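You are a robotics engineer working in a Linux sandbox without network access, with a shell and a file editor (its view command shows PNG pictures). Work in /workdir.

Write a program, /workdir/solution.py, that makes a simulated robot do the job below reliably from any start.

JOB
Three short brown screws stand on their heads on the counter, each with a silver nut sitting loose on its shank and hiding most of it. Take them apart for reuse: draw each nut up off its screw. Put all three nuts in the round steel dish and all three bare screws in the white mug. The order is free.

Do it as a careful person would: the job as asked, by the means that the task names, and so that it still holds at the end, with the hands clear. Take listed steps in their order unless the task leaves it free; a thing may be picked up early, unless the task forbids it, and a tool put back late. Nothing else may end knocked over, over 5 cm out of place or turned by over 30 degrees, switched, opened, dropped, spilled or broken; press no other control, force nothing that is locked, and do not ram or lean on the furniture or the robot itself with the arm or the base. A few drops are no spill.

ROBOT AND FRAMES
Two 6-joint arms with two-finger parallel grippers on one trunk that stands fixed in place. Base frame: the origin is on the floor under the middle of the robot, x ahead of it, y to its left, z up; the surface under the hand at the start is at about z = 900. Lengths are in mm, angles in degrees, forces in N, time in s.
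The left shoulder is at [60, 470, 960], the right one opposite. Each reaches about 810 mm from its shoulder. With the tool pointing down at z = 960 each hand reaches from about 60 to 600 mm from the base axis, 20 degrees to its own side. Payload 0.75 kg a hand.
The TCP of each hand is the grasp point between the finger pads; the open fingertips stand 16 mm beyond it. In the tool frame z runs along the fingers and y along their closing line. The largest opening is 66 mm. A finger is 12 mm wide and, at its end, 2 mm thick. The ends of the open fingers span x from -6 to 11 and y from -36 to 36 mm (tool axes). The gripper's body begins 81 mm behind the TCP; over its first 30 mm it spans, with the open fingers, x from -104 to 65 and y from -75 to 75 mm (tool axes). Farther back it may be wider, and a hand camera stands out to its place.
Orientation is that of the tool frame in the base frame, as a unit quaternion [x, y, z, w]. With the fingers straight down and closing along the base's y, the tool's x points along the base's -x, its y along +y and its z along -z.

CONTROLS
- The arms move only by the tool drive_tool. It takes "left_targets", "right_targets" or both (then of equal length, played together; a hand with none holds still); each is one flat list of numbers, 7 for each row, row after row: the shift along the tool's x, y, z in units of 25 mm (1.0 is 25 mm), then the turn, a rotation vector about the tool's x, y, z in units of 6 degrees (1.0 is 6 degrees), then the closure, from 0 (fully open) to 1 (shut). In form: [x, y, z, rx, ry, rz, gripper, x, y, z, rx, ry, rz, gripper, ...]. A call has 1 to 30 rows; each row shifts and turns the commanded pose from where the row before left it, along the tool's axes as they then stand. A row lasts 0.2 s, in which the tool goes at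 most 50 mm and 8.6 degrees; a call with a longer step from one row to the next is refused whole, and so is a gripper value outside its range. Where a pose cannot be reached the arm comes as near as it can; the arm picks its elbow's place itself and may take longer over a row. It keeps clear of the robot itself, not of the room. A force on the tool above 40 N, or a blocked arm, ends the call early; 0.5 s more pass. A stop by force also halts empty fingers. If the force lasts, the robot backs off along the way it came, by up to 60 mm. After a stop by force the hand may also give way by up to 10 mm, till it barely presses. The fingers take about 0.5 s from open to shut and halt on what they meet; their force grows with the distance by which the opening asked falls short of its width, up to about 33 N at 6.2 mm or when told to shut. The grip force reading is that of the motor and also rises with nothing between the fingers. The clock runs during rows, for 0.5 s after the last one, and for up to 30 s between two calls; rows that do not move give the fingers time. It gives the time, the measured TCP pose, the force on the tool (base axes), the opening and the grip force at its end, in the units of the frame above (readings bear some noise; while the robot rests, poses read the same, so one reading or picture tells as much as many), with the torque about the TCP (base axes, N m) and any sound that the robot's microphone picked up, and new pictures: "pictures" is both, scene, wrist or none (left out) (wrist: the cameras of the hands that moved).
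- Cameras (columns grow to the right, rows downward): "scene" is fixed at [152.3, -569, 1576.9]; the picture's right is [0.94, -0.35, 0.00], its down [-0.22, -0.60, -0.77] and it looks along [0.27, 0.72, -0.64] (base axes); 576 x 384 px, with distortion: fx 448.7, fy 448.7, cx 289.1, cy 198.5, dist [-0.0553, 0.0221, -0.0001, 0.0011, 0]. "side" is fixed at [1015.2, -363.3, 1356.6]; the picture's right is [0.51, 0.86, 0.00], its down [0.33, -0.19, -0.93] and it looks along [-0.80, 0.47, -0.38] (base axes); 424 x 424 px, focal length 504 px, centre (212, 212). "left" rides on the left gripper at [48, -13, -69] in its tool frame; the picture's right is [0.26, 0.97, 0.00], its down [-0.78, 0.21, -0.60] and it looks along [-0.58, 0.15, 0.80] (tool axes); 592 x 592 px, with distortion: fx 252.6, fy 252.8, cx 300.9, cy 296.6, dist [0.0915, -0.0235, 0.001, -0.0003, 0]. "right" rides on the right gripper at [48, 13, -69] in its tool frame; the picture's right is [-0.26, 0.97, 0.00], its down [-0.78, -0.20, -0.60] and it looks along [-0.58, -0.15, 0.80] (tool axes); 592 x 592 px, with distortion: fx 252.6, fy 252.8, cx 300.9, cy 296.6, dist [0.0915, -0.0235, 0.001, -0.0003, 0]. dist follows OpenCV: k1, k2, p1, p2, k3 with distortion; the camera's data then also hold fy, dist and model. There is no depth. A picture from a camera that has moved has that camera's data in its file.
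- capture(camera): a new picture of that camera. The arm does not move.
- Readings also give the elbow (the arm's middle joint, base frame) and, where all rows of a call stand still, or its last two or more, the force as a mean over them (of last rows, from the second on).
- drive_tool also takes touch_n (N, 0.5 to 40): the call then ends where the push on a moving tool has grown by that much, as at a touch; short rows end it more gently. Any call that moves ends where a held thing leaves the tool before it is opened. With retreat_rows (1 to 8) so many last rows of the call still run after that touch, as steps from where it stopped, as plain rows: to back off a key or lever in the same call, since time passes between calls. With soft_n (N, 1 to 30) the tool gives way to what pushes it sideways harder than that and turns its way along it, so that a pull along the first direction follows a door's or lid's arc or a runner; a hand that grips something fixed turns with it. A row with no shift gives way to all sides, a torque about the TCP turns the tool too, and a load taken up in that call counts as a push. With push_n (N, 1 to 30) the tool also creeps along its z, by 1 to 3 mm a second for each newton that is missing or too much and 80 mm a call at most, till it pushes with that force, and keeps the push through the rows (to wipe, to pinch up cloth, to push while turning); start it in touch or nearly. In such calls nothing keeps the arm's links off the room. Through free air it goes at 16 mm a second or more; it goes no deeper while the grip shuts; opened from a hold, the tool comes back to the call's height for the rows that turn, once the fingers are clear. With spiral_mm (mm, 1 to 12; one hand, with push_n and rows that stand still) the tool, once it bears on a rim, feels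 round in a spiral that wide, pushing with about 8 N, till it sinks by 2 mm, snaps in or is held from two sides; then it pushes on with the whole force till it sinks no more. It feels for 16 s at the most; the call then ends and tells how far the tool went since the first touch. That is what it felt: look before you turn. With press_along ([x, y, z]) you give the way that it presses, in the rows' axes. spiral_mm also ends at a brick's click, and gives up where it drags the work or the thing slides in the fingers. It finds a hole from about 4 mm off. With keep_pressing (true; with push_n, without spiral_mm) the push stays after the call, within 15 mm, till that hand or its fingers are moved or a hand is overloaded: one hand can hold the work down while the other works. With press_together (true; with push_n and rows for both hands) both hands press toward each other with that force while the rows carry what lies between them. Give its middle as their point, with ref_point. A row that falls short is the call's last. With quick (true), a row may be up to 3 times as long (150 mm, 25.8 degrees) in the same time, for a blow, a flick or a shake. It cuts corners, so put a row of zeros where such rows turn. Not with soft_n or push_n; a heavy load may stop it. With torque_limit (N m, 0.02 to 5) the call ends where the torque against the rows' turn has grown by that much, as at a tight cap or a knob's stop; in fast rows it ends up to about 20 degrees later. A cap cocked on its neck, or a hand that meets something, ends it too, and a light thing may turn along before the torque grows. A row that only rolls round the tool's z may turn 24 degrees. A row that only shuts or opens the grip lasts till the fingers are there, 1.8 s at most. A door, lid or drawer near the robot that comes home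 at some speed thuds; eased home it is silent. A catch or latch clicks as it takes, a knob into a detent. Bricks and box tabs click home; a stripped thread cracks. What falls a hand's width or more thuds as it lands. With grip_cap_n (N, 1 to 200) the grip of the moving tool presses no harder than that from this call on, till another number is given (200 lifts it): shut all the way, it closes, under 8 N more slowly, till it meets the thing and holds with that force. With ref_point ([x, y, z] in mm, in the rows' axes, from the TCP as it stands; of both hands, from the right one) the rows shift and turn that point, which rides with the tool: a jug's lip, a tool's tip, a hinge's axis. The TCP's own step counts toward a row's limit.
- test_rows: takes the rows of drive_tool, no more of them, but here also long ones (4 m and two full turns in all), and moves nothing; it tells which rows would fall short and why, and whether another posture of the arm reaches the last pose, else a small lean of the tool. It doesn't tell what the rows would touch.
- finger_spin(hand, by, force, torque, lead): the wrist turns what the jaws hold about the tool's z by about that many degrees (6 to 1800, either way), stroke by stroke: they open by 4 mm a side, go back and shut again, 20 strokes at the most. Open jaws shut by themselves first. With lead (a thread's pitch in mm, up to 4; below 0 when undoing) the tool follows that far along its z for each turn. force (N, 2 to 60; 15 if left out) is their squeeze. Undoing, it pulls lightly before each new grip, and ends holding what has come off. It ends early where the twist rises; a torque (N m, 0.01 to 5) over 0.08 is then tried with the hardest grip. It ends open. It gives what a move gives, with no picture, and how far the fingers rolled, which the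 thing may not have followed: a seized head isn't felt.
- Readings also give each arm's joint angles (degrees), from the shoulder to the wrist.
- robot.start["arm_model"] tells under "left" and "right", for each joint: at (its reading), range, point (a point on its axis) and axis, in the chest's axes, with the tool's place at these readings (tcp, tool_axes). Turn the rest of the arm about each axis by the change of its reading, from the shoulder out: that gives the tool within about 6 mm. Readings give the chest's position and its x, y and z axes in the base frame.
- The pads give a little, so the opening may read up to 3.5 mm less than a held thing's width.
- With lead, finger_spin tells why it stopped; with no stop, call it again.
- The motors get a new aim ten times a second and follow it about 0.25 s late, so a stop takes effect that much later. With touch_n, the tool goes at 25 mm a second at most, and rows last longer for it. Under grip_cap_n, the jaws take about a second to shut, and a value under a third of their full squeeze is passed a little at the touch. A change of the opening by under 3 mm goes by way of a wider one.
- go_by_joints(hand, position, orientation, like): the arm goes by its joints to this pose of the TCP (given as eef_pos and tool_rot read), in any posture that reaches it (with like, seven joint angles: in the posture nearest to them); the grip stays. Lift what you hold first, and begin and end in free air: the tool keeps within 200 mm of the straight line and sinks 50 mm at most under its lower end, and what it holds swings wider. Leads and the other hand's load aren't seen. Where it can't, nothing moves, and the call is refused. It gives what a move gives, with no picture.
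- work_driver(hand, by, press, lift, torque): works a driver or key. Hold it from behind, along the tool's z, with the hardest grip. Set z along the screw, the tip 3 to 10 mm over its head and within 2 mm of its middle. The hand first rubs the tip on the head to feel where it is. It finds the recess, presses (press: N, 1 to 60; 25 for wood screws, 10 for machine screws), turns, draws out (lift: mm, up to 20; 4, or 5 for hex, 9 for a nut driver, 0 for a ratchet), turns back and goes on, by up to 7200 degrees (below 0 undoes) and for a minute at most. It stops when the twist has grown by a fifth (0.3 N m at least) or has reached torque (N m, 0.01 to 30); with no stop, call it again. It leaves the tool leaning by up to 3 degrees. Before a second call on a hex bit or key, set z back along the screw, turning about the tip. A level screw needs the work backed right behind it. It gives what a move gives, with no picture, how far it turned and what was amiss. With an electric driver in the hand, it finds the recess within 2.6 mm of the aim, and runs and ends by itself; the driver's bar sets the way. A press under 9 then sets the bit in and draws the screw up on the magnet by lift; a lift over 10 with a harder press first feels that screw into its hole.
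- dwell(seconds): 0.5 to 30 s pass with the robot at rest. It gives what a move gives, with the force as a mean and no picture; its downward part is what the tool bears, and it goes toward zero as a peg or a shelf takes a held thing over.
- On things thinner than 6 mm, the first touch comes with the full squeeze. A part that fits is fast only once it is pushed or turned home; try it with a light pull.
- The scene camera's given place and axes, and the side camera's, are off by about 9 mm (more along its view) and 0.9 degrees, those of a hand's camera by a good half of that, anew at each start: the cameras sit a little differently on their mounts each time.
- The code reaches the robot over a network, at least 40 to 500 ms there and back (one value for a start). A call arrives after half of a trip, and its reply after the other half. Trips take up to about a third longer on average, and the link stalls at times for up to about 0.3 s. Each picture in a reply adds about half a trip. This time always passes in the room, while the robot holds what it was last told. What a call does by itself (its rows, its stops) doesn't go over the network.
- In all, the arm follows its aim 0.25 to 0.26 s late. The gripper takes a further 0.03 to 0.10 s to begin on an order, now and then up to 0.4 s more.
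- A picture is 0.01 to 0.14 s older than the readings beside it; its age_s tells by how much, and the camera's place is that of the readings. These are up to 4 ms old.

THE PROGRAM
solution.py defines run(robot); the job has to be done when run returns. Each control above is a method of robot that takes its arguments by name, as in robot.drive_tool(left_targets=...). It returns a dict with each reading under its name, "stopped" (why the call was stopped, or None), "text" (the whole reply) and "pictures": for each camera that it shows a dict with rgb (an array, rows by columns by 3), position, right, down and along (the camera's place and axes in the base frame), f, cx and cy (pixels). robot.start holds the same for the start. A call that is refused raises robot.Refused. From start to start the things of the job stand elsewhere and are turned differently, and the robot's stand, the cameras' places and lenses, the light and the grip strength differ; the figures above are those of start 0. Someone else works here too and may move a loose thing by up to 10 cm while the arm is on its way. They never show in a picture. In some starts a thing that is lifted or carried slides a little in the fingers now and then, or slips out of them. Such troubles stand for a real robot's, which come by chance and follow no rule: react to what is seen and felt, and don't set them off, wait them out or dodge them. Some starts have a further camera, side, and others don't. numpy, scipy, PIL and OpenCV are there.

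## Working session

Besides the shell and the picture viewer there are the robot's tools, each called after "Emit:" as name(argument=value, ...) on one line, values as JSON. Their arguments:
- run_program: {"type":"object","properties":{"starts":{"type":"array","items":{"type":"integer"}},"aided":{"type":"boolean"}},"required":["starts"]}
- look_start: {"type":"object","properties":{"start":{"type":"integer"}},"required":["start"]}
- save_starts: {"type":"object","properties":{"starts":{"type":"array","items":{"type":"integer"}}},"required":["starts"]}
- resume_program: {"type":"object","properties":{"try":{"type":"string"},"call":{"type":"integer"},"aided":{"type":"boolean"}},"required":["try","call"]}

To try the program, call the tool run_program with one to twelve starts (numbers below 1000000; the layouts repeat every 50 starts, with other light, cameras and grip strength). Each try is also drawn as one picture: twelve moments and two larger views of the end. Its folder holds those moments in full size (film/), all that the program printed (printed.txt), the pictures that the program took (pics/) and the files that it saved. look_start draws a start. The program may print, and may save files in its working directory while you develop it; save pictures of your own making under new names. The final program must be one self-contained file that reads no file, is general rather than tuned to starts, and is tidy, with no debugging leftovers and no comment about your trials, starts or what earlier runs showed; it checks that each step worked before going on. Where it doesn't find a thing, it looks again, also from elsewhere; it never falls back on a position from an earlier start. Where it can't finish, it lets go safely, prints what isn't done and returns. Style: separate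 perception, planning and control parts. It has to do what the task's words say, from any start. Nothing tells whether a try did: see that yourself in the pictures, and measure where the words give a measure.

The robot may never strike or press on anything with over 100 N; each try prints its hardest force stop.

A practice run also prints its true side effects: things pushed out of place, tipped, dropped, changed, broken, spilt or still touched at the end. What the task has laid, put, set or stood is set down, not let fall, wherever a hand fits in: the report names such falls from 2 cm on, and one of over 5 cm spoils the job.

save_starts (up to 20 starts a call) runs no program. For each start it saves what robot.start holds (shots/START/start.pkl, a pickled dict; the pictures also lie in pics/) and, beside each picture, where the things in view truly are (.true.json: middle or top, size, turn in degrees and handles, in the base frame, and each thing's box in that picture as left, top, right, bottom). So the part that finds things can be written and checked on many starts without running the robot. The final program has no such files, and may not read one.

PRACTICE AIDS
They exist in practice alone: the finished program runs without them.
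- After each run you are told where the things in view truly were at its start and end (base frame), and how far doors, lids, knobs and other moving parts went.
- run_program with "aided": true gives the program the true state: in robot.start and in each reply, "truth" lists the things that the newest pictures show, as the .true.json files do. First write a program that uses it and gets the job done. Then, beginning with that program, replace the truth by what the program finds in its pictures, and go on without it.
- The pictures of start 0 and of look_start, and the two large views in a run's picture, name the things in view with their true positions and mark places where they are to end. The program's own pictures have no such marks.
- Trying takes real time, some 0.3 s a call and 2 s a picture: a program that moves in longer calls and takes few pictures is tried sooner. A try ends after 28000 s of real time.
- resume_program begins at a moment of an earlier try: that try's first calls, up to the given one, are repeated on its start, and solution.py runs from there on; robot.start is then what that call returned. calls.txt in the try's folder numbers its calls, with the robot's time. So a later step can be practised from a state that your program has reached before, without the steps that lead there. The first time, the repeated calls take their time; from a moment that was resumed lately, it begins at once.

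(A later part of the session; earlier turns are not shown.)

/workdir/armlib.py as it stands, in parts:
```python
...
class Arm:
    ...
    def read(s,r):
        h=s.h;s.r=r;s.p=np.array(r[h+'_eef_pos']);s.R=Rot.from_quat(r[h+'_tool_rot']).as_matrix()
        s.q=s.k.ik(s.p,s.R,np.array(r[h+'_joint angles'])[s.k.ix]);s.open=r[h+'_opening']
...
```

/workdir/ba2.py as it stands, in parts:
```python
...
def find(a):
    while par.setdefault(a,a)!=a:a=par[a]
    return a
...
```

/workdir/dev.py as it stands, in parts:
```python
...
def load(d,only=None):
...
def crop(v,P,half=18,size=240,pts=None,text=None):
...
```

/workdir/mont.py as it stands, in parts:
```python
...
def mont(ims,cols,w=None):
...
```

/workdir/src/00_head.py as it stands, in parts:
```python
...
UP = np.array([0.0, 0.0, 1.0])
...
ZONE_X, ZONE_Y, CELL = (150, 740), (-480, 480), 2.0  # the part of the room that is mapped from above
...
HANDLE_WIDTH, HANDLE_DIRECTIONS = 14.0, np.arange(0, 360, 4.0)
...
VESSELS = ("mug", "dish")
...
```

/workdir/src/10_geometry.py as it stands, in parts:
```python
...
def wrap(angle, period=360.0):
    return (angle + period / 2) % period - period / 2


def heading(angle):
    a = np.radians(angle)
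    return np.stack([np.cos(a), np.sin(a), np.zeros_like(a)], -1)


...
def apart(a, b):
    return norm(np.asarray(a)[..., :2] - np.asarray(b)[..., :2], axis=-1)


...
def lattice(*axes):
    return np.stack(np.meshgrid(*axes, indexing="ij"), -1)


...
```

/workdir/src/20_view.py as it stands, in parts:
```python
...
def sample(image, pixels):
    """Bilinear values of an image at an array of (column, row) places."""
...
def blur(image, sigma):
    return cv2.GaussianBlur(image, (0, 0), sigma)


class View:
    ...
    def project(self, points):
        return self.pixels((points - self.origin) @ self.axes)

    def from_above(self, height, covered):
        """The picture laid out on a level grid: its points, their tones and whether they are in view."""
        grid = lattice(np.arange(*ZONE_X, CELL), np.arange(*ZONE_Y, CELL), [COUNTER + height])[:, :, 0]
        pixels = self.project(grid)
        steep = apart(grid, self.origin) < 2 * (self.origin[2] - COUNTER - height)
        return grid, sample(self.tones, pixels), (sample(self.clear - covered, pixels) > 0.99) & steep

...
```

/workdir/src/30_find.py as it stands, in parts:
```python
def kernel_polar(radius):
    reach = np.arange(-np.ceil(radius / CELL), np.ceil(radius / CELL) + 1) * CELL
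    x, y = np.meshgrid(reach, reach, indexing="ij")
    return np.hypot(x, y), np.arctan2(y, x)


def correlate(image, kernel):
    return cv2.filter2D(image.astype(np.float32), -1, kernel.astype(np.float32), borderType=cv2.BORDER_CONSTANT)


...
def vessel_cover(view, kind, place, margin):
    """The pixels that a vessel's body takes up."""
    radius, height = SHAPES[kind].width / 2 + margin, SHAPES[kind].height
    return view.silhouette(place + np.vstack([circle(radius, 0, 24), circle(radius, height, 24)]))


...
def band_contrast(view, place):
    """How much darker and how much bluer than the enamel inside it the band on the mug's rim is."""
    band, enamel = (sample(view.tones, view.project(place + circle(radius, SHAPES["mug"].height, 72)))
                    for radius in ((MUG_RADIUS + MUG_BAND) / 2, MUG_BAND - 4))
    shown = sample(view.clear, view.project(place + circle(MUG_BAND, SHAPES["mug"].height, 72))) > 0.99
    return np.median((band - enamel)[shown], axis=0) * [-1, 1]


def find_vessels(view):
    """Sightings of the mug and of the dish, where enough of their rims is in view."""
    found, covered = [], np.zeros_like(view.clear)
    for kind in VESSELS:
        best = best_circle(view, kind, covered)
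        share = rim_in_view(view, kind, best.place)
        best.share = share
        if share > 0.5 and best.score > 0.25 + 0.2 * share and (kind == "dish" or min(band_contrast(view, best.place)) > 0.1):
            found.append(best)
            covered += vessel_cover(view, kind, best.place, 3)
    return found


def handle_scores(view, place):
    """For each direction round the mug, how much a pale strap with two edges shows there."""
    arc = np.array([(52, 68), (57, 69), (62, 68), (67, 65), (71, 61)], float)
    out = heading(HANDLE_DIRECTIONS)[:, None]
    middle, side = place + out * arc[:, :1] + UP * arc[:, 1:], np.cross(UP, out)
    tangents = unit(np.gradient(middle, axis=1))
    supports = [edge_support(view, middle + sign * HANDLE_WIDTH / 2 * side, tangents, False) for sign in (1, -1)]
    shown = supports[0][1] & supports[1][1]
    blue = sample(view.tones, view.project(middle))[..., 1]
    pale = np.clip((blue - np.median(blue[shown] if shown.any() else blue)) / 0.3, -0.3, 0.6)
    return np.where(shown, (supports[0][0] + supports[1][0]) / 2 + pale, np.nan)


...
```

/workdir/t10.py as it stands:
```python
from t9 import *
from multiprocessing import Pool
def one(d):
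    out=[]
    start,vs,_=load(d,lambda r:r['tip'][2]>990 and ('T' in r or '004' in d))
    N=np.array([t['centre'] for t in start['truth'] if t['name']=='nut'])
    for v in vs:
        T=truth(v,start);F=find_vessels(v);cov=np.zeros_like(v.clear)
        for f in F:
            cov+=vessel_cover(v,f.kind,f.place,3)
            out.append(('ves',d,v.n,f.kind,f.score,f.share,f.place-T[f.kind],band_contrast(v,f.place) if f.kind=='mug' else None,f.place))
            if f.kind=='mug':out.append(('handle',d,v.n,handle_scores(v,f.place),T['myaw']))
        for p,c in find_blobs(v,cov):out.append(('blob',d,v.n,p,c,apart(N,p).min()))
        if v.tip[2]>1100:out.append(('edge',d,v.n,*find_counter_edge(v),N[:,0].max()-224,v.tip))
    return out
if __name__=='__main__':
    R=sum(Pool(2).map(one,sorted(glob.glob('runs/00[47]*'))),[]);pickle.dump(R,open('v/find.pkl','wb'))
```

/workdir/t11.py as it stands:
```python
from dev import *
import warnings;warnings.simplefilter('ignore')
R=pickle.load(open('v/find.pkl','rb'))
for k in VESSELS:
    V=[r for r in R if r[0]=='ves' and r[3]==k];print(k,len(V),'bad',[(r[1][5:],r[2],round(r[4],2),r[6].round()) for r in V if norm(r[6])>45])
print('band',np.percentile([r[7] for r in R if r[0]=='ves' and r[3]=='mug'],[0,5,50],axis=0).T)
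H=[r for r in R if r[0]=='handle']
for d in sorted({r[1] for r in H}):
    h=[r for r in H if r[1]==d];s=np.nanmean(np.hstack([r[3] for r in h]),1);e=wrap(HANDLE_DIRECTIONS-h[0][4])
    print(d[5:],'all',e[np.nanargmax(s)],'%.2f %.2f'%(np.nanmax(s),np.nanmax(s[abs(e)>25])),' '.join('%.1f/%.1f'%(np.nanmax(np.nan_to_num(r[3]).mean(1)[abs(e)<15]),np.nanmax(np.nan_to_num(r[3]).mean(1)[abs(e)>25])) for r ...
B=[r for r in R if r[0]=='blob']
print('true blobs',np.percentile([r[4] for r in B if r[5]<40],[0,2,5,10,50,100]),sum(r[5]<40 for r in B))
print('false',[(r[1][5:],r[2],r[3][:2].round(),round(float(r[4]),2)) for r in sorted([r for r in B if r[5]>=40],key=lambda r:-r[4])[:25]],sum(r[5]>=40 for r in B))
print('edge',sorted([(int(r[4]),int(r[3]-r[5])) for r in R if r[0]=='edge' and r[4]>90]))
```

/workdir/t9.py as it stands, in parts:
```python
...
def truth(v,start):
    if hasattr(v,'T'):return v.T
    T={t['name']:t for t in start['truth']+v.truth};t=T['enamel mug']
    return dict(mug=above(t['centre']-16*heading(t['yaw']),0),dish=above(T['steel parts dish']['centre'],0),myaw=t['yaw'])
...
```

```bash
cd /workdir && python3 - <<'E'
s=open('src/30_find.py').read()
s=s.replace("min(band_contrast(view, best.place)) > 0.1","all(band_contrast(view, best.place) > (0.15, 0.02))")
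i=s.index('def handle_scores')
s=s[:i]+'''def bare_directions(view, place):
    """The directions round the mug in which only wood shows where the pale handle would be."""
    radii, heights = lattice(np.arange(54, 73, 3.0), np.arange(48, 69, 5.0)).reshape(-1, 2).T
    pixels = view.project(place + heading(HANDLE_DIRECTIONS)[:, None] * radii[:, None] + UP * heights[:, None])
    shown = sample(view.clear - vessel_cover(view, "mug", place, 3), pixels) > 0.99
    blue = sample(view.tones, pixels)[..., 1]
    wood = np.percentile(blue[shown], 25) if shown.any() else -np.inf
    return (shown.mean(1) > 0.5) & ((shown & (blue > wood + 0.15)).sum(1) < 0.1 * shown.sum(1))


def find_blobs(view, covered):
    """Places where something of the size of a nut or screw stands out from a plain ground, with its contrast."""
    grid, tones, shown = view.from_above(6.0, covered)
    ground = [cv2.medianBlur(np.clip(40 * plane + offset, 0, 255).astype(np.uint8), 21) / 40 - offset / 40
              for plane, offset in ((tones[..., 0], 0), (tones[..., 1], 128))]
    odd = np.minimum(norm((tones - np.dstack(ground)) * [1, 1.5], axis=2), 0.7)
    radii, angles = kernel_polar(30)

    def mean(mask):
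        share = correlate(shown, mask / mask.sum())
        return correlate(odd * shown, mask / mask.sum()) / np.maximum(share, 0.3), share

    inside, inside_shown = mean(radii < 9)
    around = [mean((radii > 21) & (radii < 30) & (abs(wrap(np.degrees(angles) - a)) < 30))[0] for a in range(0, 360, 45)]
    in_picture = correlate(view.from_above(6.0, 0)[2], (radii < 24) / (radii < 24).sum()) > 0.93
    contrast = (inside - np.max(around, axis=0)) * (inside_shown > 0.7) * in_picture
    peaks = (contrast > 0.12) & (contrast == cv2.dilate(contrast, np.ones((15, 15))))
    return list(zip(grid[peaks] - 6.0 * UP, contrast[peaks]))


def find_counter_edge(view):
    """The x at which the wood ends at the counter's metal front edge; None if that isn't in view."""
    grid, tones, shown = view.from_above(0.0, 0)
    blue = cv2.blur(tones[..., 1], (3, 3))
    step = np.clip((blue[:-4] - blue[4:]) / 0.15 - 0.7, 0, 1) * (shown[:-4] & shown[4:])
    x, y = grid[2:-2, :, 0], grid[2:-2, :, 1] - view.origin[1]
    lines = np.arange(ZONE_X[0], 400, CELL)
    lengths = np.max([np.histogram(x + slope * y, lines, weights=step * CELL)[0] for slope in np.linspace(-0.1, 0.1, 21)], axis=0)
    return lines[lengths.argmax()], lengths.max()


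'''
open('src/30_find.py','w').write(s)
s=open('t10.py').read().replace('handle_scores','bare_directions');open('t10.py','w').write(s)
s=open('t11.py').read()
a=s.index('    h=[r for');b=s.index('B=[')
s=s[:a]+'''    h=[r for r in H if r[1]==d];e=wrap(HANDLE_DIRECTIONS-h[0][4]);o=np.argsort(e);f=np.any([r[3] for r in h],0)
    print(d[5:].ljust(12),''.join('.' if x else '#' for x in f[o]),len(h))
'''+s[b:]
s=s.replace("if r[0]=='edge' and r[4]>90]","if r[0]=='edge' and r[4]>30][::2]")
open('t11.py','w').write(s)
E
time python3 t10.py; python3 t11.py | sed 's/np.float64//g;s/array//g'
```

```text
mug 88 bad []
dish 103 bad [('004_start8', 8, (0.36), ([ 53.,  21., -52.])), ('004_start8', 14, (0.54), ([ 187., -109.,  -24.])), ('007_start12', 11, (0.47), ([ 166., -228.,  -20.])), ('007_start12', 20, (0.53), ([207., -89., -27.])), ('007_start15', 11, (0.6), ([  79., -253.,  -30.])), ('007_start16', 11, (0.61), ([  99., -260.,  -18.]))]
band [[0.19 0.27 0.51]
 [0.02 0.05 0.18]]
004_start11  .........................................####################..############............... 4
004_start2   ...........................................####........###########........................ 2
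004_start3   ...........................................######......................................... 2
004_start4   .................##################.....########.......................##................. 2
004_start5   ..........................................#######......................................... 2
004_start6   ..........................................#######......................................... 6
004_start7   ...........................................###.............................####........... 2
004_start8   ..........##.........######.............############..........##############.............. 3
007_start1   ..........................................#####........................................... 11
007_start10  ...........................................####........................................... 6
007_start12  ...........................................###............................................ 9
007_start14  .........................................########.##...................................... 5
007_start15  .........................................#####............................................ 9
007_start16  ...........................................####........................................... 8
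007_start17  ...............###.......................#####......................#..................... 8
007_start18  .........................................#######.......................................... 9
true blobs [0.12 0.14 0.17 0.21 0.41 0.49] 276
false [('004_start5', 3, ([720., 302.]), 0.61), ('007_start17', 4, ([720., 250.]), 0.59), ('004_start5', 0, ([720., 286.]), 0.58), ('004_start6', 10, ([ 712., -460.]), 0.58), ('007_start14', 4, ([720., 230.]), 0.57), ('007_start17', 3, ([720., 256.]), 0.57), ('007_start10', 3, ([720., 220.]), 0.57), ('007_start17', 2, ([718., 260.]), 0.56), ('007_start10', 4, ([720., 226.]), 0.56), ('004_start5', 4, ([720., 292.]), 0.54), ('007_start14', 3, ([720., 224.]), 0.53), ('007_start14', 24, ([668.,  88.]), 0.52), ('004_start6', 7, ([ 494., -254.]), 0.52), ('007_start17', 1, ([718., 252.]), 0.51), ('004_start8', 9, ([698.,  88.]), 0.51), ('004_start3', 9, ([672., 188.]), 0.51), ('004_start11', 3, ([656., 106.]), 0.51), ('007_start10', 2, ([668.,  82.]), 0.5), ('007_start14', 16, ([692.,  70.]), 0.5), ('007_start16', 22, ([684., 172.]), 0.5), ('007_start10', 5, ([666.,  76.]), 0.5), ('007_start14', 2, ([662.,  88.]), 0.5), ('007_start17', 24, ([706., 126.]), 0.5), ('004_start5', 9, ([694., 140.]), 0.5), ('004_start5', 1, ([698., 154.]), 0.5)] 920
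edge [(39, 6), (52, 14), (56, 18), (57, 14), (60, 0), (64, 20), (65, 4), (98, 18), (106, 18), (107, 18), (124, 16), (156, 2), (174, 40), (198, 8), (200, 14), (202, 36), (207, 8), (212, 4), (219, 12), (219, 26), (233, 6), (239, 24), (240, 10), (252, 24), (254, 20), (268, 36), (276, 30), (282, 10), (301, 10), (407, 12)]
real	3m52.258s
user	5m12.847s
sys	0m3.423s
```

```bash
cd /workdir && python3 - <<'E'
s=open('src/30_find.py').read()
s=s.replace("(0.15, 0.02)","(0.15, -0.01)").replace("        best.share = share\n","")
a=s.index('def find_blobs');b=s.index('def find_counter_edge')
s=s[:a]+'''def find_blobs(view, covered):
    """Places where something of the size of a nut or screw stands out from a plain ground, with its contrast."""
    grid, tones, shown = view.from_above(6.0, covered)
    ground = np.dstack([cv2.medianBlur(np.clip(40 * tones[..., i] + zero, 0, 255).astype(np.uint8), 21) / 40 - zero / 40
                        for i, zero in enumerate((0, 128))])
    odd = np.minimum(norm((tones - ground) * [1, 1.5], axis=2), 0.7)
    radii, angles = kernel_polar(30)

    def mean(image, mask):
        return correlate(image * shown, mask) / np.maximum(correlate(shown, mask), 0.3 * mask.sum())

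    def clutter(sector):
        darker = ground[..., 0] * mean(1, sector) - mean(tones[..., 0], sector)
        return np.maximum(mean(odd, sector), darker - SHADOW_DEPTH)

    sectors = [(radii > 21) & (radii < 30) & (abs(wrap(np.degrees(angles) - a)) < 25) for a in range(0, 360, 45)]
    contrast = mean(odd, radii < 9) - np.max([clutter(sector) for sector in sectors], axis=0)
    contrast[correlate(~shown, radii < 9) > 0.3 * (radii < 9).sum()] = 0
    contrast[correlate(view.from_above(6.0, 0)[2], radii < 24) < 0.93 * (radii < 24).sum()] = 0
    peaks = (contrast > 0.15) & (contrast == cv2.dilate(contrast, np.ones((15, 15))))
    return list(zip(grid[peaks] - 6.0 * UP, contrast[peaks]))


'''+s[b:]
s=s.replace("    return lines[lengths.argmax()], lengths.max()","    return lines[lengths.argmax()] if lengths.max() > 60 else None")
open('src/30_find.py','w').write(s)
s=open('src/00_head.py').read()
s=s.replace('\nPINCH =','SHADOW_DEPTH = 0.45  # the logarithm of how much darker the counter is in the shade\n\nPINCH =',1)
open('src/00_head.py','w').write(s)
s=open('src/20_view.py').read()
s=s.replace('< 2 * (self.origin[2]','< 3 * (self.origin[2]')
open('src/20_view.py','w').write(s)
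E
cat > t12.py <<'E'
from t9 import *
from multiprocessing import Pool
R=pickle.load(open('v/find.pkl','rb'))
def one(d):
    out=[]
    start,vs,_=load(d,lambda r:r['tip'][2]>990 and r['opening']>50 and ('T' in r or '004' in d))
    N=np.array([t['centre'] for t in start['truth'] if t['name']=='nut'])
    for v in vs:
        cov=np.zeros_like(v.clear)
        for r in R:
            if r[:3]==('ves',d,v.n):cov+=vessel_cover(v,r[3],r[8],3)
        T=truth(v,start)
        for k in VESSELS:
            if not any(r[:4]==('ves',d,v.n,k) for r in R if r[0]=='ves'):cov+=vessel_cover(v,k,T[k],10)
        for p,c in find_blobs(v,cov):
            if p[0]>N[:,0].max()-200 and min(apart(p,[60,470]),apart(p,[60,-470]))<690:out.append((c,apart(N,p).min(),crop(v,p+6*UP,40,110,text='%s %d\n%.2f\n\n\n\n\n\n%d %d'%(d[-2:],v.n,c,p[0],p[1]))))
    return out
if __name__=='__main__':
    B=sorted(sum(Pool(2).map(one,sorted(glob.glob('runs/00[47]*'))),[]),key=lambda b:-b[0])
    T=[b for b in B if b[1]<45];F=[b for b in B if b[1]>=45]
    print(len(T),np.percentile([b[0] for b in T],[2,5,10,25,50]),len(F),np.percentile([b[0] for b in F],[50,75,90,100]))
    cv2.imwrite('v/a.png',mont([b[2] for b in F[:48]+T[-24:]],12))
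E
time python3 t12.py
```

```text
204 [0.18 0.23 0.31 0.38 0.42] 369 [0.25 0.35 0.42 0.6 ]
real	0m57.916s
user	1m45.933s
sys	0m2.828s
```

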